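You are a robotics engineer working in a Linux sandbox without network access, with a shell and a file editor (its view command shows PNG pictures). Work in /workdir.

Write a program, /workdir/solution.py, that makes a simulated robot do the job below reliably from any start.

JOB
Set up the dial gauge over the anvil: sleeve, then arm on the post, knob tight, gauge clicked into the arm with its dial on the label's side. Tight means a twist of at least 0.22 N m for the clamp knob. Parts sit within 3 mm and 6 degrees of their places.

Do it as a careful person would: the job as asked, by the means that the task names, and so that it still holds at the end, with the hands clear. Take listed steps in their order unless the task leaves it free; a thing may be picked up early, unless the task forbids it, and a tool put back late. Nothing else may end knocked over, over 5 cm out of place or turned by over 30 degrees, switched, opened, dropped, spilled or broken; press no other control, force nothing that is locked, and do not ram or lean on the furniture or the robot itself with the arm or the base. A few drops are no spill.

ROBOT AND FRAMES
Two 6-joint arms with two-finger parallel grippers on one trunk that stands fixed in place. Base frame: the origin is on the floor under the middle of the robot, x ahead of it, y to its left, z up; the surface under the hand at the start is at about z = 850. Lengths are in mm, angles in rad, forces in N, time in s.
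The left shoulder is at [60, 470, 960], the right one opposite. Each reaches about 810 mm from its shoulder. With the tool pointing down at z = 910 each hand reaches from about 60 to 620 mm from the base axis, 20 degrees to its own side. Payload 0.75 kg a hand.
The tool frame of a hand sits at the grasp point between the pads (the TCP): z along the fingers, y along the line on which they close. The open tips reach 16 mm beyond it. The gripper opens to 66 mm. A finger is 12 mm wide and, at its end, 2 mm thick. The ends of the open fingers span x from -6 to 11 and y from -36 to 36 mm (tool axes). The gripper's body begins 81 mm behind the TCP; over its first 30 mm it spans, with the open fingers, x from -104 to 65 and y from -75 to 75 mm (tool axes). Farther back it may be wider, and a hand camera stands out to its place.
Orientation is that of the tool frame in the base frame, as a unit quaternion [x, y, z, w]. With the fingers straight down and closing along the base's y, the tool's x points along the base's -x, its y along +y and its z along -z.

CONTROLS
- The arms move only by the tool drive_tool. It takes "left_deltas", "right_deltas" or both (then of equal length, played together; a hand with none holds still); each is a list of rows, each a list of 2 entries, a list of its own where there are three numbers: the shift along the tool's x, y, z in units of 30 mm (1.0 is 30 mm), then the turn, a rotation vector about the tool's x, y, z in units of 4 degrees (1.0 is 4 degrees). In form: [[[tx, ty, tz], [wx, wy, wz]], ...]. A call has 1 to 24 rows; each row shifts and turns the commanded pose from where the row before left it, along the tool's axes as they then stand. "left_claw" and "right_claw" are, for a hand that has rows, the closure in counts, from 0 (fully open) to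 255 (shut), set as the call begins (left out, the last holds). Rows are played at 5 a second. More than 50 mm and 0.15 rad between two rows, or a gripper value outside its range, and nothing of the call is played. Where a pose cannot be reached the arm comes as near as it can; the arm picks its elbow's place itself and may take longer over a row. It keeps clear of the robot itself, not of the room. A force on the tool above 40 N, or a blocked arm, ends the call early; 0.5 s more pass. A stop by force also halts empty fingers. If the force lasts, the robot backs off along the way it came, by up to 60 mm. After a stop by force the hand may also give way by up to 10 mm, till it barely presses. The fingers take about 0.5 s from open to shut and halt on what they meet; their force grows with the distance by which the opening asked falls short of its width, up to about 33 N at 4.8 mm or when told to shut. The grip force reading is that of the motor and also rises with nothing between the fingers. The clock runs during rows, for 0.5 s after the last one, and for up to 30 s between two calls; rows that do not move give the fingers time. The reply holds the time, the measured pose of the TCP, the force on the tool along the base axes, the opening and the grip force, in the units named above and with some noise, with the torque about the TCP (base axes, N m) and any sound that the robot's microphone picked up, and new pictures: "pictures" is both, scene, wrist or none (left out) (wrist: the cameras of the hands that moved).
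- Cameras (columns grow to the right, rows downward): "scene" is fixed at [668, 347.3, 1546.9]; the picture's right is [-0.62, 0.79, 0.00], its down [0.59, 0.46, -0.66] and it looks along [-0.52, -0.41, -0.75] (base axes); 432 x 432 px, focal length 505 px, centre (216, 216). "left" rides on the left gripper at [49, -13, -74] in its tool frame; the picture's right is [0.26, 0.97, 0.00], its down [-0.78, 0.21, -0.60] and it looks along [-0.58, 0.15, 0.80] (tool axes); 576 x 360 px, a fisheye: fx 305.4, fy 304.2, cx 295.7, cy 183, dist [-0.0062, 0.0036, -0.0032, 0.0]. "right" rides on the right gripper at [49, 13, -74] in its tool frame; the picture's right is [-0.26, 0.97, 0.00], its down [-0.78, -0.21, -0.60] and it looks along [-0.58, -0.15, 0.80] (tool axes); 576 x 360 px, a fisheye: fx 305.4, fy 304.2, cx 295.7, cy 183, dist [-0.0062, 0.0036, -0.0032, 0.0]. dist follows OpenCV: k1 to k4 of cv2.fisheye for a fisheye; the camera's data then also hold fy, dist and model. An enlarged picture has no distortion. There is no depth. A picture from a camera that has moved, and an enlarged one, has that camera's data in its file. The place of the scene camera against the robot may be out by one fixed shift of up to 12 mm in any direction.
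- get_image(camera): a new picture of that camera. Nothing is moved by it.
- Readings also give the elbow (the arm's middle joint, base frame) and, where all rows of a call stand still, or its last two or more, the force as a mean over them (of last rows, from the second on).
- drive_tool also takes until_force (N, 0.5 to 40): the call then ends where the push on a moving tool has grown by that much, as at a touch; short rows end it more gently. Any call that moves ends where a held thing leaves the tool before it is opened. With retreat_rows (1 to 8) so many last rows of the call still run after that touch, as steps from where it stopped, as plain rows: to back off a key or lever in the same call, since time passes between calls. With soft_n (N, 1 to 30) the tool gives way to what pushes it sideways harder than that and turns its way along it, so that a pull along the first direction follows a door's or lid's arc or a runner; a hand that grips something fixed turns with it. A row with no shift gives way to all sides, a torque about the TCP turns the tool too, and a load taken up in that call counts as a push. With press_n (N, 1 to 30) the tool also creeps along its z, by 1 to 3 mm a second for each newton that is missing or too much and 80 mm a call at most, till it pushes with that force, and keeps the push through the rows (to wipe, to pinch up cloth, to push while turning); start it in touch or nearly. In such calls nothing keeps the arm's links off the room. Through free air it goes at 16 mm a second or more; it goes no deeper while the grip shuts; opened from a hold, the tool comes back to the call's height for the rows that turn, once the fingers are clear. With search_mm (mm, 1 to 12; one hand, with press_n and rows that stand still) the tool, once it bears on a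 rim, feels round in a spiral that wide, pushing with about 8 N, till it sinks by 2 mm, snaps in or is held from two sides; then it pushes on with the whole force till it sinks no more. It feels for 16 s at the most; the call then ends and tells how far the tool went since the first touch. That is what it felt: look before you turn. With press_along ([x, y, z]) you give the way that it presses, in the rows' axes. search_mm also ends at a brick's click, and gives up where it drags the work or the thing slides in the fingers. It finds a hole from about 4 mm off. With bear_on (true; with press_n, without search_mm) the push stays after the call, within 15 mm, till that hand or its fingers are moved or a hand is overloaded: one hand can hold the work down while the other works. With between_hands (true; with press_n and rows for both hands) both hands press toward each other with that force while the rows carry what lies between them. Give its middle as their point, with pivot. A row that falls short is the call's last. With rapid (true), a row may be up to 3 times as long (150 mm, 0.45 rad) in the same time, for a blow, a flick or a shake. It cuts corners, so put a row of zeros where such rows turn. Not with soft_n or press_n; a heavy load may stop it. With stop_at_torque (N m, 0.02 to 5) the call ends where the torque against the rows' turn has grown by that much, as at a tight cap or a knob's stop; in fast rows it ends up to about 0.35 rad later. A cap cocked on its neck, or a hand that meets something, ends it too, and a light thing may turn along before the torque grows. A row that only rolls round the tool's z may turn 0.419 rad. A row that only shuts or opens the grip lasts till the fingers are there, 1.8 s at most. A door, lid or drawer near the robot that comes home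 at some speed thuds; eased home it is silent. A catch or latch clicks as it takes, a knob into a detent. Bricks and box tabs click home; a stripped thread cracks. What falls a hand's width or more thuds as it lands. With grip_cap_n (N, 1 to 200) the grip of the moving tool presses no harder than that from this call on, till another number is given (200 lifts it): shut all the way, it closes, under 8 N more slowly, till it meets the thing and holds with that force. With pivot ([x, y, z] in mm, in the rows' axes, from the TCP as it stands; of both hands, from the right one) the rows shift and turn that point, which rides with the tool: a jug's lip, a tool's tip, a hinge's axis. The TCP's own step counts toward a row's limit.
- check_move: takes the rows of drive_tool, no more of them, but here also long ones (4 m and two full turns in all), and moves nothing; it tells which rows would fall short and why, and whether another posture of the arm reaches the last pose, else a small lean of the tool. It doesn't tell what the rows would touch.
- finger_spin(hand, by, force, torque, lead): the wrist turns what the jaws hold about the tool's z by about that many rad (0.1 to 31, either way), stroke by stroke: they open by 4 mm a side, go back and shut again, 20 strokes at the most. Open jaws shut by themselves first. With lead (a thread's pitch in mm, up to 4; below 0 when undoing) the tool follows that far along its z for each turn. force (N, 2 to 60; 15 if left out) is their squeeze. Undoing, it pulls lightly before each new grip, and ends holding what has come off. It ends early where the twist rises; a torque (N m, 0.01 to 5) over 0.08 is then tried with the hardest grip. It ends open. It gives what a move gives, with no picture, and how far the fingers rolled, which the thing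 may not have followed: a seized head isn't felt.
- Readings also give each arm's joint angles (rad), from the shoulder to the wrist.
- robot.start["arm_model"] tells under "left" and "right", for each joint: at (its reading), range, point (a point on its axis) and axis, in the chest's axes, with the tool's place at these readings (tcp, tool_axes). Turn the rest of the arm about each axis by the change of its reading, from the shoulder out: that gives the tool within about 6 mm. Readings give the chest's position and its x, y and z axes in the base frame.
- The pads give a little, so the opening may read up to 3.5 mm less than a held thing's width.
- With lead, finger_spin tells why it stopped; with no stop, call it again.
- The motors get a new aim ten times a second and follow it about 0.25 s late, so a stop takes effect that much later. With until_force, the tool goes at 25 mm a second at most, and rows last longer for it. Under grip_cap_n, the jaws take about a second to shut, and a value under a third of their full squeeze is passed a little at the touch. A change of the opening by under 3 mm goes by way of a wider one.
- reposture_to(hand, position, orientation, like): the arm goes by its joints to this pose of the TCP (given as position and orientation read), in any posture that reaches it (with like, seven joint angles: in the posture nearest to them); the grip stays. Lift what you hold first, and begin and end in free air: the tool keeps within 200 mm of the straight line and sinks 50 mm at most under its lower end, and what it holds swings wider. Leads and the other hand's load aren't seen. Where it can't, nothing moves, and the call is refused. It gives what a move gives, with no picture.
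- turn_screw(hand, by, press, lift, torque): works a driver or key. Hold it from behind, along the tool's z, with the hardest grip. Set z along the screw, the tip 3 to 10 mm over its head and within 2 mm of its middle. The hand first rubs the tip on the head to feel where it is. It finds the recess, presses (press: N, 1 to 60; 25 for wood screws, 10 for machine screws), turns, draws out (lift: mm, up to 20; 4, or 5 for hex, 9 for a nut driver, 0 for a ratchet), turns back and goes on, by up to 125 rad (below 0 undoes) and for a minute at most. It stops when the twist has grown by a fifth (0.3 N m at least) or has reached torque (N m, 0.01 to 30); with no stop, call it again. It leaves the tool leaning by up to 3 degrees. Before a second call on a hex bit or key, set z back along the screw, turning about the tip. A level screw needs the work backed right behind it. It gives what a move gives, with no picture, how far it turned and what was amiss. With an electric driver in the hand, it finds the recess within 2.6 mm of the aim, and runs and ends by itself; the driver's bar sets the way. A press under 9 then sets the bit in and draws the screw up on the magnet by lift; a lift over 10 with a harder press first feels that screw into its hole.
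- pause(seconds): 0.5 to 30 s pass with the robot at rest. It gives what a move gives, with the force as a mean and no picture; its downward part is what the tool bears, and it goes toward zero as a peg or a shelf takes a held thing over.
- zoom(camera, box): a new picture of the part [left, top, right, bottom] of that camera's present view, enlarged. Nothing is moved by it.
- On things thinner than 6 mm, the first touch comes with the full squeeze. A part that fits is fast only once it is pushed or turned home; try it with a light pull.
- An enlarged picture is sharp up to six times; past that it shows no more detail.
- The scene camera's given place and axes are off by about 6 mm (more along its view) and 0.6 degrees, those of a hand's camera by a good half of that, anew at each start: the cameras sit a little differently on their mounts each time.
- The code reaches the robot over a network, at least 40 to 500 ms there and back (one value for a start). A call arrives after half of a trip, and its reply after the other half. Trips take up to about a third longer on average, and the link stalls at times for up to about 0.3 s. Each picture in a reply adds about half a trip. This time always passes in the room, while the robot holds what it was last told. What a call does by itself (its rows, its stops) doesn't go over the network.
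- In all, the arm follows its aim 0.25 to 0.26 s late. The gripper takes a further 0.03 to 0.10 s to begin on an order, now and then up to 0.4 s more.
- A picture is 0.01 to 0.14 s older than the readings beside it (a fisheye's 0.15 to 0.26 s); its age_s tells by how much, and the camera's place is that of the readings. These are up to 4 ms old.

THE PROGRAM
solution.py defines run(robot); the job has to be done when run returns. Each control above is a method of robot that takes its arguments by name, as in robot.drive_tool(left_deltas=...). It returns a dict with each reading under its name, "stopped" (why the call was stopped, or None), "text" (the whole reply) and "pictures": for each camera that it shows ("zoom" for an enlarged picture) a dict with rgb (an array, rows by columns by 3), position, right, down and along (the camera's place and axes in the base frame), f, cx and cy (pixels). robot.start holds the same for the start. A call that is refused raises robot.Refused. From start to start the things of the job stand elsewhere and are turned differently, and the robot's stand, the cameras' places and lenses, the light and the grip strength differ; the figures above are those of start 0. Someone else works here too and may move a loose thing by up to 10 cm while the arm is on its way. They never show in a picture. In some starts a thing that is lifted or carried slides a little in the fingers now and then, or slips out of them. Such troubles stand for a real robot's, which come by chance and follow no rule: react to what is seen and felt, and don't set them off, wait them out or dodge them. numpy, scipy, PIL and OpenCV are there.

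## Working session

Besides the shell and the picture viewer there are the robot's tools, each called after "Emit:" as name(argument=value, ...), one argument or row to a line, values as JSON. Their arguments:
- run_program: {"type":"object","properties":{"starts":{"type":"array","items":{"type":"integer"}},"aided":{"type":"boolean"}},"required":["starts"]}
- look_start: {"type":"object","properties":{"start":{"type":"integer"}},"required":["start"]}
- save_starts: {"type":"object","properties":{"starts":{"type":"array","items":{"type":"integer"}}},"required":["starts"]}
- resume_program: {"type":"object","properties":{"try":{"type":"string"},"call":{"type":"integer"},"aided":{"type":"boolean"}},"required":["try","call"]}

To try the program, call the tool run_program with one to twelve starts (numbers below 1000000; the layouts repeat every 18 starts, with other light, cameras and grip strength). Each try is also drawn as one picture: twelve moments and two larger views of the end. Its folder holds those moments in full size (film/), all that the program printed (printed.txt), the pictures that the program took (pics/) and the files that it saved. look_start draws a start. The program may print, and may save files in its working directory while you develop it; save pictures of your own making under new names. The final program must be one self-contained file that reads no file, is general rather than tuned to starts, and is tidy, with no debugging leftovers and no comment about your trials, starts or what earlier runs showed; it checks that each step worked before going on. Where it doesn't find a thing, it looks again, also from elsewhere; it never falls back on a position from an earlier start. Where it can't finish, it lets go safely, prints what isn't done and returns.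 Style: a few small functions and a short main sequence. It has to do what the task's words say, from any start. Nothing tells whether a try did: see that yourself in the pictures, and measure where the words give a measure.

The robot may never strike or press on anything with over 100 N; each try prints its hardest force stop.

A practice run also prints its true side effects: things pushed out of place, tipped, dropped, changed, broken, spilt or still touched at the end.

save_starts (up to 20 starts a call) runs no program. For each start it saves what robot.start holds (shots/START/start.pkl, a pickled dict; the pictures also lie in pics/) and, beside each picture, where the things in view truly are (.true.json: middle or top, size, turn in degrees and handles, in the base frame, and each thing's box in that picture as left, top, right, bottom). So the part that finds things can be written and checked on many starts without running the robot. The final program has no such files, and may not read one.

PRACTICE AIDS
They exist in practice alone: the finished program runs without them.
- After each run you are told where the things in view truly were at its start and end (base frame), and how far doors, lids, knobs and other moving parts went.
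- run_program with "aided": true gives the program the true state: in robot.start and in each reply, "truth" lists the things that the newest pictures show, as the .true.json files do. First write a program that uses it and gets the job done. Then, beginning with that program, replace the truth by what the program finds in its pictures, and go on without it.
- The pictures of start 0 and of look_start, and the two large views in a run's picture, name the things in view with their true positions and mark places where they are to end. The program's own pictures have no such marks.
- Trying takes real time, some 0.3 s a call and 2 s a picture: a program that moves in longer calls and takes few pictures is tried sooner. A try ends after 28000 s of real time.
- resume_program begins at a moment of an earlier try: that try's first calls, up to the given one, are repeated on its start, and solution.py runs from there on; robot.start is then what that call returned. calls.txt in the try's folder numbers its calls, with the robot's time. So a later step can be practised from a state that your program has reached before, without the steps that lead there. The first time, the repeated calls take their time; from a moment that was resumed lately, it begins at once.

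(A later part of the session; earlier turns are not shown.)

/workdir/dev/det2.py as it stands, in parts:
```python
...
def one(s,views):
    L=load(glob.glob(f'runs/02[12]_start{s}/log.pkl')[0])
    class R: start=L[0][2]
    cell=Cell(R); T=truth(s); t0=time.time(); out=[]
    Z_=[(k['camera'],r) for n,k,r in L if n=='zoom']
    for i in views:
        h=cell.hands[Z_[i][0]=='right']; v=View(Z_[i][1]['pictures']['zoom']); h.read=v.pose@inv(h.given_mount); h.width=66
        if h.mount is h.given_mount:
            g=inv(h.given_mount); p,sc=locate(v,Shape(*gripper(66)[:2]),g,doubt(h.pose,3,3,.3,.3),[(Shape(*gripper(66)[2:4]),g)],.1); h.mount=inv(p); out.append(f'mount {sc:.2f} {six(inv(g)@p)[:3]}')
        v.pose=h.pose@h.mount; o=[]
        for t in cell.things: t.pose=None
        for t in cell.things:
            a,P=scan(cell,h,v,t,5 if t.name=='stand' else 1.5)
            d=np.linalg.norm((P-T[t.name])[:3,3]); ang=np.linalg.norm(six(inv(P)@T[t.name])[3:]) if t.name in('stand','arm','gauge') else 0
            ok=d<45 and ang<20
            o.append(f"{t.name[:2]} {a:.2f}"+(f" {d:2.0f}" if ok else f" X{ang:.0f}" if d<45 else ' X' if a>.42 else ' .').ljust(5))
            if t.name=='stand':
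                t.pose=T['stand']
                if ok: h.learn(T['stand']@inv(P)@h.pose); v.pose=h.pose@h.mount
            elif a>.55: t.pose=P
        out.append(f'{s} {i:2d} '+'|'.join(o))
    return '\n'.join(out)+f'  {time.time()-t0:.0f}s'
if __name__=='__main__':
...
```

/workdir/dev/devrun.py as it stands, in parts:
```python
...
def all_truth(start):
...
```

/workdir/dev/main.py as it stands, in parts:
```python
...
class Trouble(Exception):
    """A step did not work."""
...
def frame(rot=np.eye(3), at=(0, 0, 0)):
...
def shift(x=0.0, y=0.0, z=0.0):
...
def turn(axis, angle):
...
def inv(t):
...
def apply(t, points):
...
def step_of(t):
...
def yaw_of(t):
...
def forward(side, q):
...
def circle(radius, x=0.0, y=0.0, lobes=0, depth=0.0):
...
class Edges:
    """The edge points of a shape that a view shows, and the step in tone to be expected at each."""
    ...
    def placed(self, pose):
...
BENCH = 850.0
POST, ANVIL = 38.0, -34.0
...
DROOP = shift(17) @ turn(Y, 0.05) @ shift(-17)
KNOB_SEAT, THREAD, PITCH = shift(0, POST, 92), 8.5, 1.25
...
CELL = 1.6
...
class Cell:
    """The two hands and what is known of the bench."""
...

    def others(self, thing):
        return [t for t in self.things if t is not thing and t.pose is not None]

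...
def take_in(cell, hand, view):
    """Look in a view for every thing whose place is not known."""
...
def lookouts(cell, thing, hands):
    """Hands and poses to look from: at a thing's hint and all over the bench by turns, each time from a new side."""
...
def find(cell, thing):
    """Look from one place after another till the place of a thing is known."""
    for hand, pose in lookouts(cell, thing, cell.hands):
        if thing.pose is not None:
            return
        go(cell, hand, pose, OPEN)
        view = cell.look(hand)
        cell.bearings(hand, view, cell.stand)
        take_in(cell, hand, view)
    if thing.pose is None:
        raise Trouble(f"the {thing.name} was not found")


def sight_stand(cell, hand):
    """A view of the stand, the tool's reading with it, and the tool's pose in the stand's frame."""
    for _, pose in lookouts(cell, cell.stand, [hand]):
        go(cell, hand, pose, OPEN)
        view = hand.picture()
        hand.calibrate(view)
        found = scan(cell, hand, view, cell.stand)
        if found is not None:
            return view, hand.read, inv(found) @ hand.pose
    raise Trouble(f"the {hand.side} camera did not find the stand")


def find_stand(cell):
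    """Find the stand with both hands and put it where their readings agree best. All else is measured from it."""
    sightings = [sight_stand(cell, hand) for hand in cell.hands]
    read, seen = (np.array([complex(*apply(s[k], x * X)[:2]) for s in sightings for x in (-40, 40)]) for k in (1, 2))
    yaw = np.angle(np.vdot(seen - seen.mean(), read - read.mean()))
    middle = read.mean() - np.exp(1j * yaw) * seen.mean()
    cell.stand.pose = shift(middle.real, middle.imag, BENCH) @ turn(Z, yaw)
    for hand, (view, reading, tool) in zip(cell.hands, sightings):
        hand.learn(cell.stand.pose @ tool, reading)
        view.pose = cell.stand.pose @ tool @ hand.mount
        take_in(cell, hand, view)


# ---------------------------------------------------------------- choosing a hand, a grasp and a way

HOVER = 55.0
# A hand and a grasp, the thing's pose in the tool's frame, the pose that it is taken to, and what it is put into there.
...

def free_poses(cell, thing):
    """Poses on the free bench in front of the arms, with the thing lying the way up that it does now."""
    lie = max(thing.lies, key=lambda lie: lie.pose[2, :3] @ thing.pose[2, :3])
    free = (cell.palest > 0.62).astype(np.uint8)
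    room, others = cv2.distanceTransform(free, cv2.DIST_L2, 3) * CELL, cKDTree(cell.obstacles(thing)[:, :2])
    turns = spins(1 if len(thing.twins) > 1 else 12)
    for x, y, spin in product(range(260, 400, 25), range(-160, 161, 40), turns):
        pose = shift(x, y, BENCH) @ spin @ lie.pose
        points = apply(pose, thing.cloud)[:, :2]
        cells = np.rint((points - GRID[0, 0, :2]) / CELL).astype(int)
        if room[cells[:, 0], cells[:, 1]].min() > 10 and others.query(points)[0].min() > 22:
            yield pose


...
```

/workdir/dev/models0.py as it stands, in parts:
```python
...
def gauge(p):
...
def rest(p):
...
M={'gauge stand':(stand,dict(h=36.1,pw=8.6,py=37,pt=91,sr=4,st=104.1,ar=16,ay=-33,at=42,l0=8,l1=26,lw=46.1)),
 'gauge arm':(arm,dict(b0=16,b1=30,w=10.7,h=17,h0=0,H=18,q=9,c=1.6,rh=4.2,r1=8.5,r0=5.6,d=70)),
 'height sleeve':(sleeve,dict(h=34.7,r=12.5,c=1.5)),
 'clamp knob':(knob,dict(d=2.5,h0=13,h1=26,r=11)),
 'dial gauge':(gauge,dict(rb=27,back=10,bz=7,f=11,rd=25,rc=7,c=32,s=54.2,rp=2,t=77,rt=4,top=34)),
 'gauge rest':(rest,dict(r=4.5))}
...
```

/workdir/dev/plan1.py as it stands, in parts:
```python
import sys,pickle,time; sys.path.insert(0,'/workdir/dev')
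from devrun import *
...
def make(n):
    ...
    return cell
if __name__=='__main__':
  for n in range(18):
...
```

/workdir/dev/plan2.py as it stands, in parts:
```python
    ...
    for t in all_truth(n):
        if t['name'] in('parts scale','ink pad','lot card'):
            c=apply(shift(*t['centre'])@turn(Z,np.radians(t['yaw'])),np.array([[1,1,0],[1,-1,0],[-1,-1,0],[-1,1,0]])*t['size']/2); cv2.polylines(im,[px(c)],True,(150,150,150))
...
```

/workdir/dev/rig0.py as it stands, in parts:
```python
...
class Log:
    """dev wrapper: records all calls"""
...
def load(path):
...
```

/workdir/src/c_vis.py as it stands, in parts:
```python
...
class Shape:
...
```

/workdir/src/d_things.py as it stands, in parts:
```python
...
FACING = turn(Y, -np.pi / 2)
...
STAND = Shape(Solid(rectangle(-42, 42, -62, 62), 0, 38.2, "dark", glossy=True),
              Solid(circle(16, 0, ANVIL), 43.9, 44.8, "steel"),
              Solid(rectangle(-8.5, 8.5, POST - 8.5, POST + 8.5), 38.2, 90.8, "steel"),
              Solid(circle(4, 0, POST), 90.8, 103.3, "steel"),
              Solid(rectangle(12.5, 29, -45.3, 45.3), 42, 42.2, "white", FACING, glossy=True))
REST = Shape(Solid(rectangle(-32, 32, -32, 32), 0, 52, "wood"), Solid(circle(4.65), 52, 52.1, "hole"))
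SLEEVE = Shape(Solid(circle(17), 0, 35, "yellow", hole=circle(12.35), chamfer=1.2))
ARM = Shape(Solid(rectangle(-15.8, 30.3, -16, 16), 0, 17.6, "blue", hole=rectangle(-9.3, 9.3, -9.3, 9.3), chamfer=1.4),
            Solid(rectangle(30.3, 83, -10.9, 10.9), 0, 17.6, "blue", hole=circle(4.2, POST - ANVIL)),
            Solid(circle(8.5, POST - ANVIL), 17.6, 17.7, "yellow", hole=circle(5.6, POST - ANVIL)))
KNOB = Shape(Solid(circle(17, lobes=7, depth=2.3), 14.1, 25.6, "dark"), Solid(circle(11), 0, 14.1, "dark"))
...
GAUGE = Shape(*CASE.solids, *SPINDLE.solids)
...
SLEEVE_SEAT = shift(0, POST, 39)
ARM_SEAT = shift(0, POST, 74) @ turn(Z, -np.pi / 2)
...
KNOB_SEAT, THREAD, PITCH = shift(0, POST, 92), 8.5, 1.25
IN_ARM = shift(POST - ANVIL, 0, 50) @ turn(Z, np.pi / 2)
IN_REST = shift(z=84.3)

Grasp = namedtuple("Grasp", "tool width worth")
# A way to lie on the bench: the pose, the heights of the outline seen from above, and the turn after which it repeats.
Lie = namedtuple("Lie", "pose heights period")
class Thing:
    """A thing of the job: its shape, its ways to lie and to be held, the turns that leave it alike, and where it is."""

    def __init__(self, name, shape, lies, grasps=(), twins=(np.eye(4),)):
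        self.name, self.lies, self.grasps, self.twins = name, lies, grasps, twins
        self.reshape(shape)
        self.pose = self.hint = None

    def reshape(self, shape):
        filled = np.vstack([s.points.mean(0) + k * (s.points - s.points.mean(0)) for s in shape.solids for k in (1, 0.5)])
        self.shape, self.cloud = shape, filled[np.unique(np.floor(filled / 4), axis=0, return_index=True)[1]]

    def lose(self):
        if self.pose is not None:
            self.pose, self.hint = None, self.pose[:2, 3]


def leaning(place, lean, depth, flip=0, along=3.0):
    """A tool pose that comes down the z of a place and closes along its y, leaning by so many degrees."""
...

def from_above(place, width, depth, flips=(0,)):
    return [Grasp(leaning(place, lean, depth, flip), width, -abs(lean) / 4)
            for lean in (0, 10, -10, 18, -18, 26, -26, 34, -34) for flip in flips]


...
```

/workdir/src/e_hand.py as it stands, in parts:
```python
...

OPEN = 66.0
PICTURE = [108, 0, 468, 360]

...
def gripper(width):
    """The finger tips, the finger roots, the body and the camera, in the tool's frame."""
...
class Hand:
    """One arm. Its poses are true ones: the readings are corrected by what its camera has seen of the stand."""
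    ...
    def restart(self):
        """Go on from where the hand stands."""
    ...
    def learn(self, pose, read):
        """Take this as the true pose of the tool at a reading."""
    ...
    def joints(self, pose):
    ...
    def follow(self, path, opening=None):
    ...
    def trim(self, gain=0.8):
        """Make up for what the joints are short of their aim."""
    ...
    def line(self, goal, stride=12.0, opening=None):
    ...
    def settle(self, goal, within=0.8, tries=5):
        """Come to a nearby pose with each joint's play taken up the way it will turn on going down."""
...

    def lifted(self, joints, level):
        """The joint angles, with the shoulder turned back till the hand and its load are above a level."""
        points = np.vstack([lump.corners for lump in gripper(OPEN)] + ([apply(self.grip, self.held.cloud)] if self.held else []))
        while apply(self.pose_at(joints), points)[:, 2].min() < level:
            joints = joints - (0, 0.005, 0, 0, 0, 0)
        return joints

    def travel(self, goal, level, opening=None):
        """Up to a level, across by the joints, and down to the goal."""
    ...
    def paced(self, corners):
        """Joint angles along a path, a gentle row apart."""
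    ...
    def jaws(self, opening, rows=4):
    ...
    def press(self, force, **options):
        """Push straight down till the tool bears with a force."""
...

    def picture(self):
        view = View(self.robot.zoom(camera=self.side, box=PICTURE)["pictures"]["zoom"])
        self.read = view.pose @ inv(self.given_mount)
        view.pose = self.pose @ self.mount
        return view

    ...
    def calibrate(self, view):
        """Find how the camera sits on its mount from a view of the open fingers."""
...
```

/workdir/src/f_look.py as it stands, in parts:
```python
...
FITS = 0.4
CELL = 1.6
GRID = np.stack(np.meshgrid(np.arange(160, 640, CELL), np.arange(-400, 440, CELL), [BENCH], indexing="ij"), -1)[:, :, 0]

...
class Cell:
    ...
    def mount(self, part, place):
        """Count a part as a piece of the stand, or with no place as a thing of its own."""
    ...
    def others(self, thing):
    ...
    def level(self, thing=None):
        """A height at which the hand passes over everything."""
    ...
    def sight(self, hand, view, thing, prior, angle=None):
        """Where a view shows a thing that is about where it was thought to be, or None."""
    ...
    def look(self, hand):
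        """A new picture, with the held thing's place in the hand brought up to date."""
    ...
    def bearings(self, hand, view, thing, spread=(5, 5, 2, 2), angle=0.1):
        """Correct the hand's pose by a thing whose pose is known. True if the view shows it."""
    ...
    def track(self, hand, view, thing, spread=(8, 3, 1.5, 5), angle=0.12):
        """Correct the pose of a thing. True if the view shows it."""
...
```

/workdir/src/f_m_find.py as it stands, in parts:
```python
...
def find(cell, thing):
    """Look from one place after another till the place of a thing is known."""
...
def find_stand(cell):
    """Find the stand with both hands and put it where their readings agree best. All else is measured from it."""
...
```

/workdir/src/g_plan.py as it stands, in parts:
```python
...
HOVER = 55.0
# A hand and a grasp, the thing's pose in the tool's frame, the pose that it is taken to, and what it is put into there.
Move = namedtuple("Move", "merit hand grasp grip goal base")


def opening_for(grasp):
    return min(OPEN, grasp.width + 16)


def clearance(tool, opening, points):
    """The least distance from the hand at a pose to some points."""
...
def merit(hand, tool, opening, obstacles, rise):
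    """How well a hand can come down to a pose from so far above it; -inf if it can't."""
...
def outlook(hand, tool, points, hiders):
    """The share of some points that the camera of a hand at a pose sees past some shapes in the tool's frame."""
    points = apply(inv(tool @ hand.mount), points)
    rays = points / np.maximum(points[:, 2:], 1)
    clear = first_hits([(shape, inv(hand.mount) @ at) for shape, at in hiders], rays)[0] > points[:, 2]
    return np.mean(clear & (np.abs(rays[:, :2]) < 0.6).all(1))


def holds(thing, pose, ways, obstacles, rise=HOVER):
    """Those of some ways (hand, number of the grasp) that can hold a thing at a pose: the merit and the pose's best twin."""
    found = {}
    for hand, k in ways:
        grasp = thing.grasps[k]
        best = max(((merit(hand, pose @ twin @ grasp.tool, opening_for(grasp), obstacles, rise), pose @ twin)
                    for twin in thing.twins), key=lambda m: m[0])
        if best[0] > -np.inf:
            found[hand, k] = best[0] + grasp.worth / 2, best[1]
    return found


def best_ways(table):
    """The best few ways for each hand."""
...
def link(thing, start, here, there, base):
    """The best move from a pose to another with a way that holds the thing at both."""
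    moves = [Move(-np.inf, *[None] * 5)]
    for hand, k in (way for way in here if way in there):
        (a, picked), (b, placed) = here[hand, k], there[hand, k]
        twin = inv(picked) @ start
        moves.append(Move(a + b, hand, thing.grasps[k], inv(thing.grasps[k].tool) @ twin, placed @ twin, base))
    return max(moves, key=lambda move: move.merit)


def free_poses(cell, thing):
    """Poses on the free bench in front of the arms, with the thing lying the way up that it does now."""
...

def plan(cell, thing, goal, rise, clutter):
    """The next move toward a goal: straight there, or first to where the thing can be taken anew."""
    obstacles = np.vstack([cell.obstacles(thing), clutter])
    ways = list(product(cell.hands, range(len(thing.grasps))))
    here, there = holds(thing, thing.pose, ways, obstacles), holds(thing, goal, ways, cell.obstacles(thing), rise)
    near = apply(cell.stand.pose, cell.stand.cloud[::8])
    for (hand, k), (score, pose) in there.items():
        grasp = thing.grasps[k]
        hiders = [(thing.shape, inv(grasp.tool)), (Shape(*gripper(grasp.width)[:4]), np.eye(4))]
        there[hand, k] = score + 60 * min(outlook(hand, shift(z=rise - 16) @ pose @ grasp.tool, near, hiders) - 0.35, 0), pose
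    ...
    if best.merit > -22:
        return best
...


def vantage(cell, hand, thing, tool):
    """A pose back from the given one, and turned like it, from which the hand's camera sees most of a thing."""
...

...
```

```bash
cd /workdir && python3 - <<'E'
import re
def sub(path, old, new):
    s=open(path).read(); assert s.count(old)==1,(path,old,s.count(old)); open(path,'w').write(s.replace(old,new))
sub('src/d_things.py','''Grasp = namedtuple("Grasp", "tool width worth")
''','''# A way to be held: the tool's pose, the width held, the opening to come with, its worth, and whether it serves to fit the part.
Grasp = namedtuple("Grasp", "tool width opening worth fits")
''')
sub('src/d_things.py','''    """A thing of the job: its shape, its ways to lie and to be held, the turns that leave it alike, and where it is."""

    def __init__(self, name, shape, lies, grasps=(), twins=(np.eye(4),)):
        self.name, self.lies, self.grasps, self.twins = name, lies, grasps, twins
''','''    """A thing of the job: its shape, its ways to lie and to be held, the turns that leave it alike, and where it is.

    A part also has a seat on the stand, and a mouth: the height over that seat at which it begins to go in.
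    """

    def __init__(self, name, shape, lies, grasps=(), seat=None, mouth=0.0, twins=(np.eye(4),)):
        self.name, self.lies, self.grasps, self.seat, self.mouth, self.twins = name, lies, grasps, seat, mouth, twins
''')
s=open('src/d_things.py').read()
i=s.index('def from_above'); 
s=s[:i]+'''def from_above(place, width, depth, flips=(0,), worth=0, fits=True):
    return [Grasp(leaning(place, lean, depth, flip), width, width + spare, worth - abs(lean) / 4 + spare - 16, fits)
            for lean in LEANS for flip in flips for spare in (16, 8)]


def spins(count):
    return [turn(Z, k * 2 * np.pi / count) for k in range(count)]


def make_things():
    by_block = from_above(shift(5, 0, 11), 32, -9, (0, 180))
    by_bar = [grasp for x in (42, 58) for grasp in from_above(shift(x, 0, 11), 22, -9, (0, 180), -8, False)]
    by_rim = [Grasp(leaning(turn(X, np.radians(roll)) @ FACING, lean, depth, flip), 56, OPEN, depth / 3 - abs(roll) / 10, True)
              for roll in range(-48, 49, 12) for lean in range(-40, 221, 10) for depth in (-10.5, -2) for flip in (0, 180)]
    upright, face_up, face_down = np.eye(4), shift(z=10) @ inv(FACING), shift(z=11) @ FACING
    return [Thing("stand", STAND, [Lie(upright, (39, 0), 360)]),
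            Thing("rest", REST, [Lie(upright, (52,), 90)]),
            Thing("sleeve", SLEEVE, [Lie(upright, (35,), 10)], from_above(shift(z=22), 34, -5), SLEEVE_SEAT, 52, spins(24)),
            Thing("arm", ARM, [Lie(upright, (18,), 360)], by_block + by_bar, ARM_SEAT, 17),
            Thing("knob", KNOB, [Lie(upright, (24,), 50)], from_above(shift(z=20), 33, -6), KNOB_SEAT @ shift(z=THREAD), 4.5, spins(24)),
            Thing("gauge", GAUGE, [Lie(face_up, (21,), 10), Lie(face_down, (20,), 10)], by_rim, ARM_SEAT @ IN_ARM, 48)]
'''
s=s.replace('''IN_REST = shift(z=84.3)
''','''IN_REST = shift(z=84.3)

OPEN = 66.0
LEANS = (0, 10, -10, 18, -18, 26, -26, 34, -34)''').replace('''-34)
# A way to be held''','''-34)

# A way to be held''')
open('src/d_things.py','w').write(s)
sub('src/e_hand.py','OPEN = 66.0\n','')
sub('src/g_plan.py','''def opening_for(grasp):
    return min(OPEN, grasp.width + 16)


''','')
sub('src/g_plan.py','opening_for(grasp), obstacles','grasp.opening, obstacles')
sub('src/g_plan.py','> points[:, 2]\n','> points[:, 2] - 4\n')
sub('src/g_plan.py','''Move = namedtuple("Move", "merit hand grasp grip goal base")
''','''Move = namedtuple("Move", "merit thing hand grasp grip goal base")
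NO_MOVE = Move(-np.inf, *[None] * 6)
''')
sub('src/g_plan.py','moves = [Move(-np.inf, *[None] * 5)]','moves = [NO_MOVE]')
sub('src/g_plan.py','Move(a + b, hand,','Move(a + b, thing, hand,')
s=open('src/g_plan.py').read()
i=s.index('def plan('); j=s.index('def vantage')
s=s[:i]+'''def fitting_ways(cell, part):
    """The ways that hold a part at its seat, marked down where they hide the stand or the plunger from the camera."""
    ways = [(hand, k) for hand in cell.hands for k, grasp in enumerate(part.grasps) if grasp.fits]
    table = holds(part, cell.stand.pose @ part.seat, ways, cell.obstacles(part), part.mouth + 20)
    stand, plunger = apply(cell.stand.pose, cell.stand.cloud[::8]), part.cloud[part.cloud[:, 2] < -40]
    for (hand, k), (score, pose) in table.items():
        grasp = part.grasps[k]
        hiders = [(part.shape, inv(grasp.tool)), (Shape(*gripper(grasp.width)[:4]), np.eye(4))]
        score += 60 * min(outlook(hand, shift(z=part.mouth + 4) @ pose @ grasp.tool, stand, hiders) - 0.35, 0)
        if len(plunger):
            score += 50 * min(outlook(hand, grasp.tool, plunger, hiders) - 0.6, 0)
        table[hand, k] = score, pose
    return table


def plan(cell, part, clutter, direct=True):
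    """The best move of a part toward its seat: straight there, or first to where it can be taken anew."""
    obstacles = np.vstack([cell.obstacles(part), clutter])
    here, there = holds(part, part.pose, product(cell.hands, range(len(part.grasps))), obstacles), fitting_ways(cell, part)
    best = link(part, part.pose, here, there, cell.stand) if direct else NO_MOVE
    if best.merit > -22 or not here:
        return best
    stations = [(pose, None) for pose in free_poses(cell, part)]
    if part is cell.gauge and cell.rest.pose is not None:
        stations += [(cell.rest.pose @ IN_REST @ spin, cell.rest) for spin in spins(24)]
    for pose, base in stations:
        first = link(part, part.pose, here, holds(part, pose, best_ways(here), obstacles), base)
        if first.merit > best.merit + 12:
            second = link(part, pose, holds(part, pose, best_ways(there), obstacles), there, cell.stand)
            onward = max(second.merit, -200 - np.linalg.norm(pose[:2, 3] - (300, -60)) / 5) - (20 if base else 12)
            best = max(best, first._replace(merit=first.merit + onward), key=lambda move: move.merit)
    return best


def next_move(cell, part):
    """A move of the part, or if it is hemmed in, a move that takes a neighbour out of the way."""
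    own = apply(part.pose, part.cloud)
    neighbours = [t for t in cell.others(part) if t.grasps and cKDTree(apply(t.pose, t.cloud)).query(own)[0].min() < 30]
    for clutter in (cell.clutter(), np.empty((0, 3))):
        for thing in [part] + neighbours:
            move = plan(cell, thing, clutter, thing is part)
            if move.hand:
                return move
    raise Trouble(f"neither hand can take the {part.name}")


'''+s[j:]
open('src/g_plan.py','w').write(s)
E
cat > src/h_steps.py <<'E'


# ---------------------------------------------------------------- handling

def park(cell, hand):
    home = frame(at=(230, 380 * hand.sign, 1080)) @ turn(Y, np.pi)
    if np.linalg.norm(hand.pose[:3, 3] - home[:3, 3]) > 40:
        hand.travel(home, cell.level())


def go(cell, hand, goal, opening=None):
    """Take a hand to a pose, with the other one out of its way."""
    for other in cell.hands:
        if other is not hand:
            park(cell, other)
    hand.travel(goal, cell.level(hand.held), opening)


def miss(pose, goal):
    """How far a pose is to the side of a goal and above it, and by what angle it is turned from it."""
    return np.linalg.norm((pose - goal)[:2, 3]), (pose - goal)[2, 3], np.linalg.norm(step_of(inv(goal) @ pose)[3:])


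def size_up(cell, move):
    """Look at the thing that is to be picked, and at what is near it. The result is the tool's pose for the grasp."""
    hand, thing = move.hand, move.thing
    view = cell.look(hand)
    cell.bearings(hand, view, cell.stand)
    if not cell.track(hand, view, thing):
        thing.lose()
        raise Trouble(f"the {thing.name} is not where it was")
    for other in cell.others(thing):
        if other is not cell.stand and np.linalg.norm((other.pose - thing.pose)[:2, 3]) < 130:
            cell.track(hand, view, other)
    tool = thing.pose @ inv(move.grip)
    if merit(hand, tool, move.grasp.opening, cell.obstacles(thing), HOVER) == -np.inf:
        raise Trouble(f"there is no room for that grasp of the {thing.name}")
    return tool


def pick(cell, move):
    hand, thing = move.hand, move.thing
    go(cell, hand, shift(z=HOVER) @ thing.pose @ inv(move.grip), move.grasp.opening)
    hand.settle(shift(z=26) @ size_up(cell, move), 1.5, 3)
    if not cell.track(hand, cell.look(hand), thing, (3, 2, 1.5, 3)):
        raise Trouble(f"the {thing.name} is not seen between the fingers")
    tool = thing.pose @ inv(move.grip)
    hand.settle(shift(z=26) @ tool, 1.2, 3)
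    hand.lower(tool)
    hand.jaws(0)
    if not -5 < hand.width - move.grasp.width < 3:
        raise Trouble(f"the fingers missed the {thing.name}")
    hand.held, hand.grasp, hand.grip = thing, move.grasp, inv(hand.pose) @ thing.pose
    hand.line(shift(z=HOVER) @ tool, 8)
    cell.look(hand)


def release(hand):
    hand.held = None
    hand.jaws(hand.grasp.opening)
    hand.line(shift(z=HOVER) @ hand.pose, 8)


def put_down(cell, hand, goal):
    """Set the held thing on the bench."""
    go(cell, hand, shift(z=HOVER) @ goal @ inv(hand.grip))
    cell.bearings(hand, cell.look(hand), cell.stand)
    hand.lower(shift(z=6) @ goal @ inv(hand.grip))
    hand.press(3)
    release(hand)


def face(cell, hand, base, *accuracy):
    """Look, and correct the hand's pose by a thing that has to be in view."""
    view = cell.look(hand)
    if not cell.bearings(hand, view, base, *accuracy):
        base.lose()
        raise Trouble(f"the {base.name} is not where it was")
    return view


def line_up(cell, hand, base, goal):
    """Bring the held thing to a pose over another, by sight."""
    for _ in range(5):
        hand.settle(goal @ inv(hand.grip))
        face(cell, hand, base, *NEAR)
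        aside, _, angle = miss(hand.held.pose, goal)
        if aside < 0.9 and angle < 0.025:
            return
    if aside > 2.5 or angle > 0.06:
        raise Trouble(f"the {hand.held.name} cannot be lined up")


def insert(cell, hand, base, goal):
    """Lower the held thing into its place on another. Where it bears on a rim, the hand feels for the way in."""
    thing = hand.held
    over = shift(z=thing.mouth + 20) @ goal
    go(cell, hand, vantage(cell, hand, base, over @ inv(hand.grip)))
    face(cell, hand, base)
    hand.settle(over @ inv(hand.grip), 2, 2)
    face(cell, hand, base, (3, 3, 1, 1))
    for _ in range(4):
        line_up(cell, hand, base, shift(z=thing.mouth + 4) @ goal)
        hand.press(6)
        if miss(thing.pose, goal)[1] > 2.5:
            hand.press(10, search_mm=3)
        face(cell, hand, base, *NEAR)
        if miss(thing.pose, goal)[1] < 2.5:
            return release(hand)
        hand.line(over @ inv(hand.grip), 6)
    raise Trouble(f"the {thing.name} does not go in")


def inspect(cell, hand, part, goal):
    """Check by sight that a part stands free at its place on the stand."""
    hand.line(vantage(cell, hand, part, hand.pose))
    if not cell.track(hand, face(cell, hand, cell.stand), part, (2, 3, 3, 3)):
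        part.lose()
        raise Trouble(f"the {part.name} is not seen on the stand")
    aside, above, angle = miss(part.pose, goal)
    if np.hypot(aside, above) > 3 or angle > 0.1:
        raise Trouble(f"the {part.name} does not sit in its place")


def recover(cell):
    """After a mishap: set down what is still held, and raise the hands."""
    for hand in cell.hands:
        hand.restart()
        thing = hand.held
        if thing and hand.width < hand.grasp.width - 7:
            hand.held = None
            thing.lose()
        if hand.pose[2, 3] < cell.level(thing) + 40:
            hand.line(shift(z=HOVER) @ hand.pose, 8, None if hand.held else hand.width + 8)


def fit_part(cell, part):
    """Bring a part to its seat, in as many moves as that takes."""
    for _ in range(12):
        try:
            survey(cell)
            move = next_move(cell, part)
            pick(cell, move)
            if move.base is None:
                put_down(cell, move.hand, move.goal)
            else:
                insert(cell, move.hand, move.base, move.goal)
            if move.base is cell.stand:
                inspect(cell, move.hand, part, move.goal)
                return cell.mount(part, inv(cell.stand.pose) @ move.goal)
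        except Trouble as trouble:
            print(trouble)
            recover(cell)
    raise Trouble(f"the {part.name} could not be fitted")
E
python3 - <<'E'
def sub(path, old, new):
    s=open(path).read(); assert s.count(old)==1,(path,old,s.count(old)); open(path,'w').write(s.replace(old,new))
import os; os.chdir('/workdir')
sub('src/e_hand.py','''    def lifted(''','''    def lower(self, goal):
        """Go down to a pose, and make up once for where the joints stick."""
        self.line(goal, 6)
        if self.pose[2, 3] > goal[2, 3] + 1.5:
            self.trim()
            self.follow([self.aim] * 2)

    def lifted(''')
sub('src/f_look.py','CELL = 1.6\n','NEAR = (1.5, 1.5, 0.3, 0.3), None\nCELL = 1.6\n')
s=open('src/f_m_find.py').read()
s+='''

def survey(cell):
    """Make sure that the place of every thing is known."""
    if cell.stand.pose is None:
        find_stand(cell)
    for thing in cell.things:
        if thing.pose is None and thing not in cell.mounted:
            find(cell, thing)
'''
open('src/f_m_find.py','w').write(s)
E
sh build.sh; cat > dev/plan3.py <<'E'
from plan1 import *
def chart(cell,n):
    S=cell.stand.pose; P=np.ones(GRID.shape[:2],np.float32); P[(GRID[...,0]<S[0,3]-195)|(GRID[...,1]<S[1,3]-210)]=.45; L=P.copy()
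    for t in all_truth(n):
        if t['name'] in('parts scale','ink pad'):
            q=apply(inv(shift(*t['centre'])@turn(Z,np.radians(t['yaw']))),GRID); m=(np.abs(q[...,:2])<np.array(t['size'][:2])/2).all(2); P[m]=L[m]=.1
    cell.palest,cell.latest=P,L
def one(n):
    cell=make(n); S=cell.stand.pose; chart(cell,n); out=[]
    if n==14: cell.gauge.pose=cell.gauge.pose@shift(z=-43)@turn(Y,np.pi)
    for t in cell.things[2:]:
        s=t.name+':'; t0=time.time()
        for leg in range(5):
            try: m=next_move(cell,t)
            except Trouble: s+=' NONE'; break
            tool=m.thing.pose@inv(m.grip); room=clearance(tool,m.grasp.opening,np.vstack([cell.obstacles(m.thing),cell.clutter()]))
            s+=f" {m.thing.name if m.thing is not t else ''}{m.hand.side[0]}{m.merit:.0f}(o{m.grasp.opening:.0f} room {min(room,99):.0f} lean {np.degrees(np.arccos(-tool[2,2])):.0f}/{np.degrees(np.arccos(-(m.goal@inv(m.grip))[2,2])):.0f})>"+(m.base.name if m.base else f'{m.goal[0,3]:.0f},{m.goal[1,3]:.0f}')
            if m.base is cell.stand: break
            m.thing.pose=m.goal
        cell.mount(t,t.seat); out.append(s.replace('>stand','')+f' {time.time()-t0:.0f}s')
    return f'{n} '+' | '.join(out)
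if __name__=='__main__':
    import multiprocessing as mp
    with mp.Pool(2) as p:
        for r in p.imap(one,eval(sys.argv[1])): print(r,flush=True)
E
export OMP_NUM_THREADS=1 OPENBLAS_NUM_THREADS=1; time python3 dev/plan3.py 'range(18)'
```

```text
0 sleeve: l-2(o50 room 17 lean 10/10) 1s | arm: l-28(o38 room 11 lean 0/0)>260,40 l-7(o48 room 19 lean 0/0) 9s | knob: l-2(o49 room 10 lean 0/0) 1s | gauge: r-30(o66 room 14 lean 29/50)>rest r-7(o66 room 21 lean 70/70) 12s
1 sleeve: r-16(o50 room 29 lean 34/34) 1s | arm: r-7(o48 room 27 lean 0/0) 0s | knob: r-1(o49 room 55 lean 0/0) 1s | gauge: l-24(o66 room 20 lean 40/40)>310,-120 r-4(o66 room 30 lean 10/80) 7s
2 sleeve: l-6(o50 room 31 lean 26/26) 1s | arm: r-7(o48 room 19 lean 0/0) 0s | knob: r-2(o49 room 28 lean 0/0) 1s | gauge: r-38(o66 room 4 lean 40/40)>260,-160 r-4(o66 room 29 lean 10/80) 14s
3 sleeve: l-4(o50 room 47 lean 10/10) 1s | arm: r-11(o48 room 12 lean 10/10) 1s | knob: r-4(o49 room 31 lean 18/18) 1s | gauge: r-15(o66 room 11 lean 20/74) 2s
4 sleeve: r-2(o50 room 49 lean 10/10) 2s | arm: r-49(o30 room 4 lean 0/0)>260,-160 r-8(o48 room 60 lean 0/0) 2s | knob: r-2(o49 room 35 lean 0/0) 2s | gauge: r-13(o66 room 10 lean 20/72) 2s
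5 sleeve: l-2(o50 room 20 lean 10/10) 1s | arm: l-7(o48 room 17 lean 0/0) 0s | knob: l0(o49 room 15 lean 0/0) 1s | gauge: r-4(o66 room 99 lean 10/80) 2s
6 sleeve: l-2(o50 room 14 lean 10/10) 1s | arm: l-7(o48 room 27 lean 0/0) 0s | knob: l-2(o49 room 30 lean 10/10) 1s | gauge: r-50(o66 room 1 lean 30/30)>310,-40 l-4(o66 room 46 lean 10/80) 4s
7 sleeve: l-2(o50 room 40 lean 10/10) 1s | arm: l-7(o48 room 22 lean 0/0) 0s | knob: l-6(o49 room 28 lean 26/26) 1s | gauge: r-4(o66 room 80 lean 10/80) 2s
8 sleeve: l-6(o50 room 13 lean 26/26) 1s | arm: l-13(o48 room 29 lean 26/26) 0s | knob: r-6(o49 room 22 lean 26/26) 1s | gauge: r-11(o66 room 11 lean 10/81) 2s
9 sleeve: l-2(o50 room 23 lean 10/10) 1s | arm: l-7(o48 room 37 lean 0/0) 0s | knob: l0(o49 room 39 lean 0/0) 1s | gauge: l-19(o66 room 16 lean 20/20)>310,-80 r-4(o66 room 31 lean 10/80) 12s
10 sleeve: l-6(o50 room 36 lean 26/26) 1s | arm: r-25(o48 room 14 lean 0/0)>310,-40 l-13(o48 room 26 lean 26/26) 7s | knob: l-6(o49 room 54 lean 26/26) 1s | gauge: l-19(o66 room 16 lean 30/30)>310,-120 r-4(o66 room 99 lean 10/80) 14s
11 sleeve: l-6(o50 room 38 lean 26/26) 1s | arm: r-8(o48 room 60 lean 0/0) 0s | knob: r-2(o49 room 12 lean 0/0) 2s | gauge: l-20(o66 room 12 lean 40/40)>260,-80 r-4(o66 room 99 lean 10/80) 19s
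12 sleeve: l-4(o50 room 49 lean 10/10) 2s | arm: l-12(o48 room 34 lean 18/18) 0s | knob: r-4(o49 room 23 lean 18/18) 1s | gauge: r-28(o66 room 8 lean 0/0)>260,-160 r-4(o66 room 32 lean 10/80) 10s
13 sleeve: r-6(o50 room 23 lean 26/26) 1s | arm: l-13(o48 room 99 lean 26/26) 0s | knob: l-6(o49 room 99 lean 26/26) 1s | gauge: r-6(o66 room 10 lean 0/90) 2s
14 sleeve: r-4(o50 room 13 lean 18/18) 1s | arm: r-11(o48 room 50 lean 10/10) 0s | knob: l-4(o49 room 18 lean 18/18) 1s | gauge: r-41(o66 room 6 lean 20/70)>rest r-7(o66 room 26 lean 70/70) 10s
15 sleeve: l-2(o50 room 16 lean 10/10) 1s | arm: l-7(o48 room 53 lean 0/0) 0s | knob: l-2(o49 room 15 lean 10/10) 1s | gauge: l-4(o66 room 25 lean 10/80) 2s
16 sleeve: r-2(o50 room 16 lean 10/10) 1s | arm: l-13(o48 room 99 lean 26/26) 0s | knob: r-2(o49 room 52 lean 0/0) 1s | gauge: r-22(o66 room 11 lean 63/63) 11s
17 sleeve: l-8(o50 room 13 lean 34/34) 1s | arm: l-17(o48 room 99 lean 34/34) 0s | knob: r-4(o49 room 53 lean 18/18) 1s | gauge: r-4(o66 room 99 lean 10/80) 1s
real	1m39.924s
user	3m10.820s
sys	0m0.264s
```

```bash
cd /workdir && python3 - <<'E'
def sub(path, old, new):
    s=open(path).read(); assert s.count(old)==1,(path,old,s.count(old)); open(path,'w').write(s.replace(old,new))
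def between(path, a, b, new):
    s=open(path).read(); i=s.index(a); j=s.index(b,i) if b else len(s); open(path,'w').write(s[:i]+new+s[j:])
between('src/g_plan.py','def free_poses','def fitting_ways','''def stations(cell, thing, turns):
    """Poses at which a thing can be left, each with what it is put into: the free bench before the arms, and the rest."""
    free = (cell.palest > 0.62).astype(np.uint8)
    room, others = cv2.distanceTransform(free, cv2.DIST_L2, 3) * CELL, cKDTree(cell.obstacles(thing)[:, :2])
    for x, y, spin, lie in product(range(260, 400, 25), range(-160, 161, 40), spins(turns), thing.lies):
        pose = shift(x, y, BENCH) @ spin @ lie.pose
        points = apply(pose, thing.cloud)[:, :2]
        cells = np.rint((points - GRID[0, 0, :2]) / CELL).astype(int)
        if room[cells[:, 0], cells[:, 1]].min() > 10 and others.query(points)[0].min() > 22:
            yield pose, None
    if thing is cell.gauge:
        yield from ((cell.rest.pose @ IN_REST @ spin, cell.rest) for spin in spins(24))


''')
between('src/g_plan.py','    stations = [(pose','        first = link','''    for pose, base in stations(cell, part, 12 if len(part.twins) == 1 else 1):
''')
sub('src/f_look.py','''    def others(self, thing):''','''    def free_hands(self):
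        return [hand for hand in self.hands if not hand.held]

    def others(self, thing):''')
sub('src/f_m_find.py','lookouts(cell, thing, cell.hands)','lookouts(cell, thing, cell.free_hands())')
between('src/f_m_find.py','def sight_stand','def survey','''def sight_stand(cell, hand):
    """A view of the stand, the tool's reading with it, and the camera's pose in the stand's frame."""
    for _, pose in lookouts(cell, cell.stand, [hand]):
        go(cell, hand, pose, OPEN)
        view = hand.picture()
        hand.calibrate(view)
        found = scan(cell, hand, view, cell.stand)
        if found is not None:
            return view, hand.read, inv(found) @ view.pose
    raise Trouble(f"the {hand.side} camera did not find the stand")


def find_stand(cell):
    """Find the stand with each free hand and put it where they agree best. All else is measured from it."""
    hands = cell.free_hands()
    views, readings, cameras = zip(*(sight_stand(cell, hand) for hand in hands))
    thought, seen = (np.array([complex(*apply(pose, x * X)[:2]) for pose in poses for x in (-40, 40)])
                     for poses in ([view.pose for view in views], cameras))
    yaw = np.angle(np.vdot(seen - seen.mean(), thought - thought.mean()))
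    middle = thought.mean() - np.exp(1j * yaw) * seen.mean()
    cell.stand.pose = shift(middle.real, middle.imag, BENCH) @ turn(Z, yaw)
    for hand, view, reading, camera in zip(hands, views, readings, cameras):
        view.pose = cell.stand.pose @ camera
        hand.learn(view.pose @ inv(hand.mount), reading)
        take_in(cell, hand, view)


''')
between('src/h_steps.py','def recover',None,'''def deliver(cell, hand, base, goal):
    if base is None:
        put_down(cell, hand, goal)
    else:
        insert(cell, hand, base, goal)


def set_aside(cell, hand):
    """Leave the held thing wherever the hand has most room for that."""
    obstacles = np.vstack([cell.obstacles(hand.held), cell.clutter()])
    goal, base = max(stations(cell, hand.held, 12), default=(None, None),
                     key=lambda station: merit(hand, station[0] @ inv(hand.grip), hand.grasp.opening, obstacles, HOVER))
    if goal is None:
        raise Trouble(f"there is no room to put down the {hand.held.name}")
    deliver(cell, hand, base, goal)


def fit_part(cell, part):
    """Bring a part to its seat, in as many moves as that takes. The result is its place on the stand."""
    for _ in range(5):
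        move = next_move(cell, part)
        pick(cell, move)
        deliver(cell, move.hand, move.base, move.goal)
        if move.base is cell.stand:
            inspect(cell, move.hand, part, move.goal)
            return inv(cell.stand.pose) @ move.goal
    raise Trouble(f"the {part.name} does not get to the stand")
''')
sub('src/e_hand.py','''    def picture(self):''','''    def torque(self):
        """The torque that the wrist reads against a clockwise turn."""
        return -self.read[:3, 2] @ self.reply[self.side + "_wrist_torque"]

    def picture(self):''')
E
cat > src/i_knob.py <<'E'


# ---------------------------------------------------------------- screwing down the knob

STEP = np.radians(15)
AROUND_KNOB = 49


def longest_stroke(cell):
    """The hand, its grasp of the knob and the angles, a step apart, of the longest turn that can be made about the post."""
    obstacles, strokes = cell.obstacles(cell.knob), []
    for hand, lean in product(cell.hands, LEANS):
        grasp = leaning(shift(z=20), lean, -4, along=0)
        merits = np.array([merit(hand, cell.stand.pose @ KNOB_SEAT @ turn(Z, -k * STEP) @ grasp, AROUND_KNOB, obstacles, 40)
                           for k in range(24)] * 2)
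        for first, count in product(range(24), range(6, 19)):
            worth = count + merits[first:first + count].mean() / 2 - abs(lean) / 15
            strokes.append((worth, hand, grasp, np.arange(first, first + count) * STEP))
    worth, *stroke = max(strokes, key=lambda s: s[0])
    if worth == -np.inf:
        raise Trouble("neither hand can turn the knob")
    return stroke


def pull_tight(hand, tool, angle, idle):
    """Turn on in small steps, bearing down so that the stand holds still. True if the knob takes enough torque."""
    for k in range(1, 9):
        hand.line(tool(angle + k * np.radians(3), -6))
        if hand.torque() > idle + 0.38:
            break
    return hand.torque() > idle + 0.27


def tighten(cell):
    """Turn the knob stroke by stroke, till the wrist reads well over what its own friction gives."""
    stand, knob = cell.stand, cell.knob
    hand, grasp, angles = longest_stroke(cell)

    def tool(angle, above=0.0):
        return stand.pose @ shift(0, POST, knob.seat[2, 3] + above) @ turn(Z, -angle) @ grasp

    knob.pose = stand.pose @ knob.seat
    go(cell, hand, vantage(cell, hand, stand, tool(angles[0])), AROUND_KNOB)
    face(cell, hand, stand)
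    hand.line(tool(angles[0], 35))
    torques = []
    for angle in angles[1:5]:
        hand.line(tool(angle, 35))
        torques.append(hand.torque())
    hand.line(tool(angles[0], 35))
    face(cell, hand, stand, (3, 3, 1, 1))
    hand.lower(tool(angles[0]))
    face(cell, hand, stand, *NEAR)
    for _ in range(int(10 * 24 / (len(angles) - 3))):
        hand.settle(tool(angles[0]), 1.0, 3)
        hand.jaws(0)
        if not 27 < hand.width < 36:
            raise Trouble("the fingers missed the knob")
        for angle in angles[1:-2]:
            hand.line(tool(angle, -2))
            knob.seat = knob.seat @ turn(Z, -STEP)
            knob.seat[2, 3] = max(knob.seat[2, 3] - PITCH / 24, KNOB_SEAT[2, 3])
            torques.append(hand.torque())
            if torques[-1] > np.median(torques) + 0.15:
                break
        tight = torques[-1] > np.median(torques) + 0.15 and pull_tight(hand, tool, angle, np.median(torques))
        hand.jaws(AROUND_KNOB)
        if tight:
            return hand.line(shift(z=HOVER) @ hand.pose, 8)
        hand.follow(hand.paced([hand.aim] + [hand.joints(tool(a)) for a in angles[angles < angle][::-1]]))
        knob.pose = stand.pose @ knob.seat
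        if not cell.track(hand, cell.look(hand), stand, (3, 0.3, 0.1, 1.5), 0.05):
            stand.lose()
            raise Trouble("the stand is not seen under the knob")
    raise Trouble("the knob does not come tight")


def check_clamp(cell):
    """See that the knob is down, and how the clamped arm is turned within its play: the gauge's seat goes with that."""
    stand, arm, knob = cell.stand, cell.arm, cell.knob
    cell.mount(arm, None)
    arm.pose, knob.pose = stand.pose @ ARM_SEAT, stand.pose @ KNOB_SEAT
    hand = min(cell.hands, key=lambda h: np.linalg.norm((h.pose - knob.pose)[:3, 3]))
    hand.line(vantage(cell, hand, arm, hand.pose))
    view = face(cell, hand, stand)
    if not (cell.track(hand, view, arm, (0.5, 0.5, 0.3, 3)) and cell.track(hand, view, knob, (1, 2, 1, 20))):
        raise Trouble("the clamped arm is not seen")
    place = ARM_SEAT @ turn(Z, yaw_of(inv(stand.pose @ ARM_SEAT) @ arm.pose))
    cell.mount(knob, KNOB_SEAT @ turn(Z, yaw_of(inv(stand.pose) @ knob.pose)))
    cell.mount(arm, place)
    cell.gauge.seat = place @ IN_ARM
E
cat > src/j_run.py <<'E'


# ---------------------------------------------------------------- the job

def back_off(cell):
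    """After a mishap: raise the hands, and note what has slipped out of them."""
    for hand in cell.hands:
        hand.restart()
        if hand.held and hand.width < hand.grasp.width - 7:
            hand.held.lose()
            hand.held = None
        if not hand.held:
            hand.jaws(max(hand.width + 8, hand.grasp.opening if hand.grasp else OPEN))
        if hand.pose[2, 3] < cell.level(hand.held):
            hand.line(shift(z=HOVER) @ hand.pose, 8)


def persist(cell, step, *args):
    """Do a step. After a mishap, find what was lost, set down what is held, and begin the step again."""
    for attempt in range(8):
        try:
            if attempt:
                back_off(cell)
            survey(cell)
            for hand in cell.hands:
                if hand.held:
                    set_aside(cell, hand)
            return step(cell, *args)
        except Trouble as trouble:
            print(f"Trying again: {trouble}.")
    raise Trouble("too many mishaps")


def run(robot):
    cell = Cell(robot)
    cell.mount(cell.sleeve, persist(cell, fit_part, cell.sleeve))
    cell.mount(cell.arm, persist(cell, fit_part, cell.arm) @ DROOP)
    cell.knob.seat = persist(cell, fit_part, cell.knob)
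    persist(cell, tighten)
    persist(cell, check_clamp)
    persist(cell, fit_part, cell.gauge)
    for hand in cell.hands:
        park(cell, hand)
E
sh build.sh
cat > dev/devrun.py <<'E'
"""dev hooks: logging, overlays, checkpoints"""
import os,time,pickle,numpy as np,cv2,traceback
import main as M
from main import *
from rig0 import Log
import models0
np.set_printoptions(precision=1,suppress=True,linewidth=200,floatmode='fixed')
OUT=None; ROBOT=None; VERBOSE=[True]; TRUTH={}; CELL_=[None]
key={'gauge stand':'stand','gauge rest':'rest','height sleeve':'sleeve','gauge arm':'arm','clamp knob':'knob','dial gauge':'gauge'}
def say(*a):
    print(f'[{ROBOT.n}]',*a,file=OUT,flush=True)
def six(t): return step_of(t)*[1,1,1,57.3,57.3,57.3]
def extra(R):
    return ' | '.join(l for l in R['text'].split('\n') if not l.startswith(('left','right','t:','chest','truth','stopped')))[:300]
def overlay(view,shape,p,others,ok):
    e=Edges(view,shape,p,others,most=3000)
    if not hasattr(view,'ov'): view.ov=view.rgb[...,::-1].copy()
    if len(e.points):
        for q,sg in zip(e.placed(p)[1],e.signed): cv2.circle(view.ov,tuple((q*16).astype(int)),12,((0,255,0) if sg else (255,0,255)) if ok else (0,0,255),-1,cv2.LINE_AA,4)
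    cv2.imwrite(f'ov/{view.n:03d}.jpg',view.ov); return len(e.points)
def truth_of(name):
    t=TRUTH.get(name); return '' if t is None else f"true {t['centre']} yaw {t['yaw']} tilt {t['tilt']}"
def hook(robot):
    global OUT,ROBOT
    OUT=open('out.txt','w'); ROBOT=Log(robot); os.makedirs('ov',exist_ok=True)
    last={}; fit0=M.fit; loc=M.locate
    def fit(view,shape,guess,spread,others=(),*a,**k):
        p,s=fit0(view,shape,guess,spread,others,*a,**k); last['r']=(p,s,others); return p,s
    def locate(view,shape,guess,spread,others,*a,**k):
        p,s=loc(view,shape,guess,spread,others,*a,**k); last['r']=(p,s,others); return p,s
    M.fit=fit; M.locate=locate
    sight=Cell.sight
    def sight2(self,hand,view,thing,*a):
        last.clear(); before=thing.pose; r=sight(self,hand,view,thing,*a)
        if last:
            p,s,others=last['r']; n=overlay(view,thing.shape,p,others,r is not None)
            w=view.pose@p; c=hand.pose[:3,3]; d=np.r_[apply(w@inv(before),c)-c,six(w@inv(before))[3:]]
            say('  see',hand.side[0],thing.name,f'{s:.2f}',n,d,'' if r is not None else 'REJECTED')
        else: say('  see',hand.side[0],thing.name,'out of view')
        return r
    Cell.sight=sight2
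    pic=Hand.picture
    def pic2(self):
        v=pic(self); v.n=ROBOT.n; cv2.imwrite(f'ov/{v.n:03d}.jpg',v.rgb[...,::-1]); return v
    Hand.picture=pic2
    drive=Hand.drive
    def drive2(self,rows,opening=None,**o):
        try: return drive(self,rows,opening,**o)
        finally:
            R=self.reply; s=self.side; r=R['stopped']; o.pop('press_along',0)
            for t in R.get('truth') or []:
                if t['name'] in key: TRUTH[key[t['name']]]=t
            say('   drive',s[0],len(rows),o or '',self.pose[:3,3],'err',self.read[:3,3]-forward(s,self.aim)[:3,3],'F',np.array(R[s+'_contact_force']),f'tq {self.torque():.2f} w',self.width,r or '',extra(R))
    Hand.drive=drive2
    scan0=M.scan; search0=M.search; sc={}
    def search(*a):
        r=search0(*a); sc['s']=r[0]; return r
    M.search=search
    def scan(cell,hand,view,thing):
        t0=time.time(); p=scan0(cell,hand,view,thing)
        say('  scan',hand.side[0],thing.name,f"{sc['s']:.2f}",'-' if p is None else f'{p[:3,3]} {six(p)[3:]}','hint',thing.hint,f'{time.time()-t0:.0f}s')
        if p is not None: overlay(view,thing.shape,inv(view.pose)@p,cell.hiders(hand,view,thing),True)
        return p
    M.scan=scan
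    def traced(name):
        f=getattr(M,name)
        def g(*a,**k):
            say(name.upper(),*[getattr(x,'name',getattr(x,'side','')) for x in a if isinstance(x,(Thing,Hand))])
            if name in('fit_part','tighten','check_clamp'): save(a[0],name+(a[1].name if len(a)>1 else ''))
            try: r=f(*a,**k)
            except Trouble as t: say('TROUBLE',name,t); raise
            if name=='next_move':
                m=r; say(' ',m.thing.name,m.hand.side,f'{m.merit:.0f} open {m.grasp.opening} at',m.thing.pose[:3,3],'tool z',(m.thing.pose@inv(m.grip))[:3,2],'->',m.base.name if m.base else None,m.goal[:3,3],(m.goal@inv(m.grip))[:3,2])
            if name=='longest_stroke': say(' ',r[0].side,'lean',np.degrees(np.arccos(-r[1][2,2])).round(),np.degrees(r[2][[0,-1]]))
            return r
        setattr(M,name,g)
    for n in 'find find_stand next_move pick put_down insert line_up release inspect set_aside fit_part tighten longest_stroke pull_tight check_clamp back_off'.split(): traced(n)
    miss0=M.miss
    def miss(p,g):
        r=miss0(p,g); say(f'  miss {r[0]:.1f} up {r[1]:.1f} ang {np.degrees(r[2]):.1f}'); return r
    M.miss=miss
    return ROBOT
def all_truth(start):
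    import json,glob
    d={}
    for f in glob.glob(f'/workdir/shots/{start%18}/pics/*.true.json'):
        j=json.load(open(f)); j=j if isinstance(j,list) else j.get('things',j.get('truth'))
        for t in j: d[t['name']]=t
    return list(d.values())
def save(cell,name):
    d={'n':ROBOT.n,'things':{t.name:{k:v for k,v in vars(t).items() if k in('pose','hint','seat')} for t in cell.things},'mounted':{t.name:p for t,p in cell.mounted.items()},'chart':(cell.palest,cell.latest),
       'hands':[{k:(v.name if k=='held' and v else v) for k,v in vars(h).items() if k not in('robot','reply')} for h in cell.hands]}
    if not os.path.exists(f'ck_{name}.pkl'): pickle.dump(d,open(f'ck_{name}.pkl','wb')); say('checkpoint',name)
def restore(robot,run,name):
    import glob
    folder=glob.glob(f'/workdir/runs/{run}*')[0]; d=pickle.load(open(f'{folder}/ck_{name}.pkl','rb'))
    class R: start=pickle.load(open(f'/workdir/shots/0/start.pkl','rb'))
    cell=Cell(R); by={t.name:t for t in cell.things}
    if ROBOT: ROBOT.n=d['n']
    cell.palest,cell.latest=d['chart']
    for n,v in d['things'].items(): vars(by[n]).update(v)
    for n,p in d['mounted'].items(): cell.mount(by[n],p)
    for h,v in zip(cell.hands,d['hands']): vars(h).update(v); h.held=by.get(v['held']); h.robot=robot
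    return cell
E
cat > solution.py <<'E'
import sys; sys.path.insert(0,'/workdir/dev')
import devrun, main
def run(robot):
    main.run(devrun.hook(robot))
E
cp solution.py dev/sol_full.py; python3 -c "
import sys; sys.path.insert(0,'dev'); import devrun"
```

```text
(no output)
```

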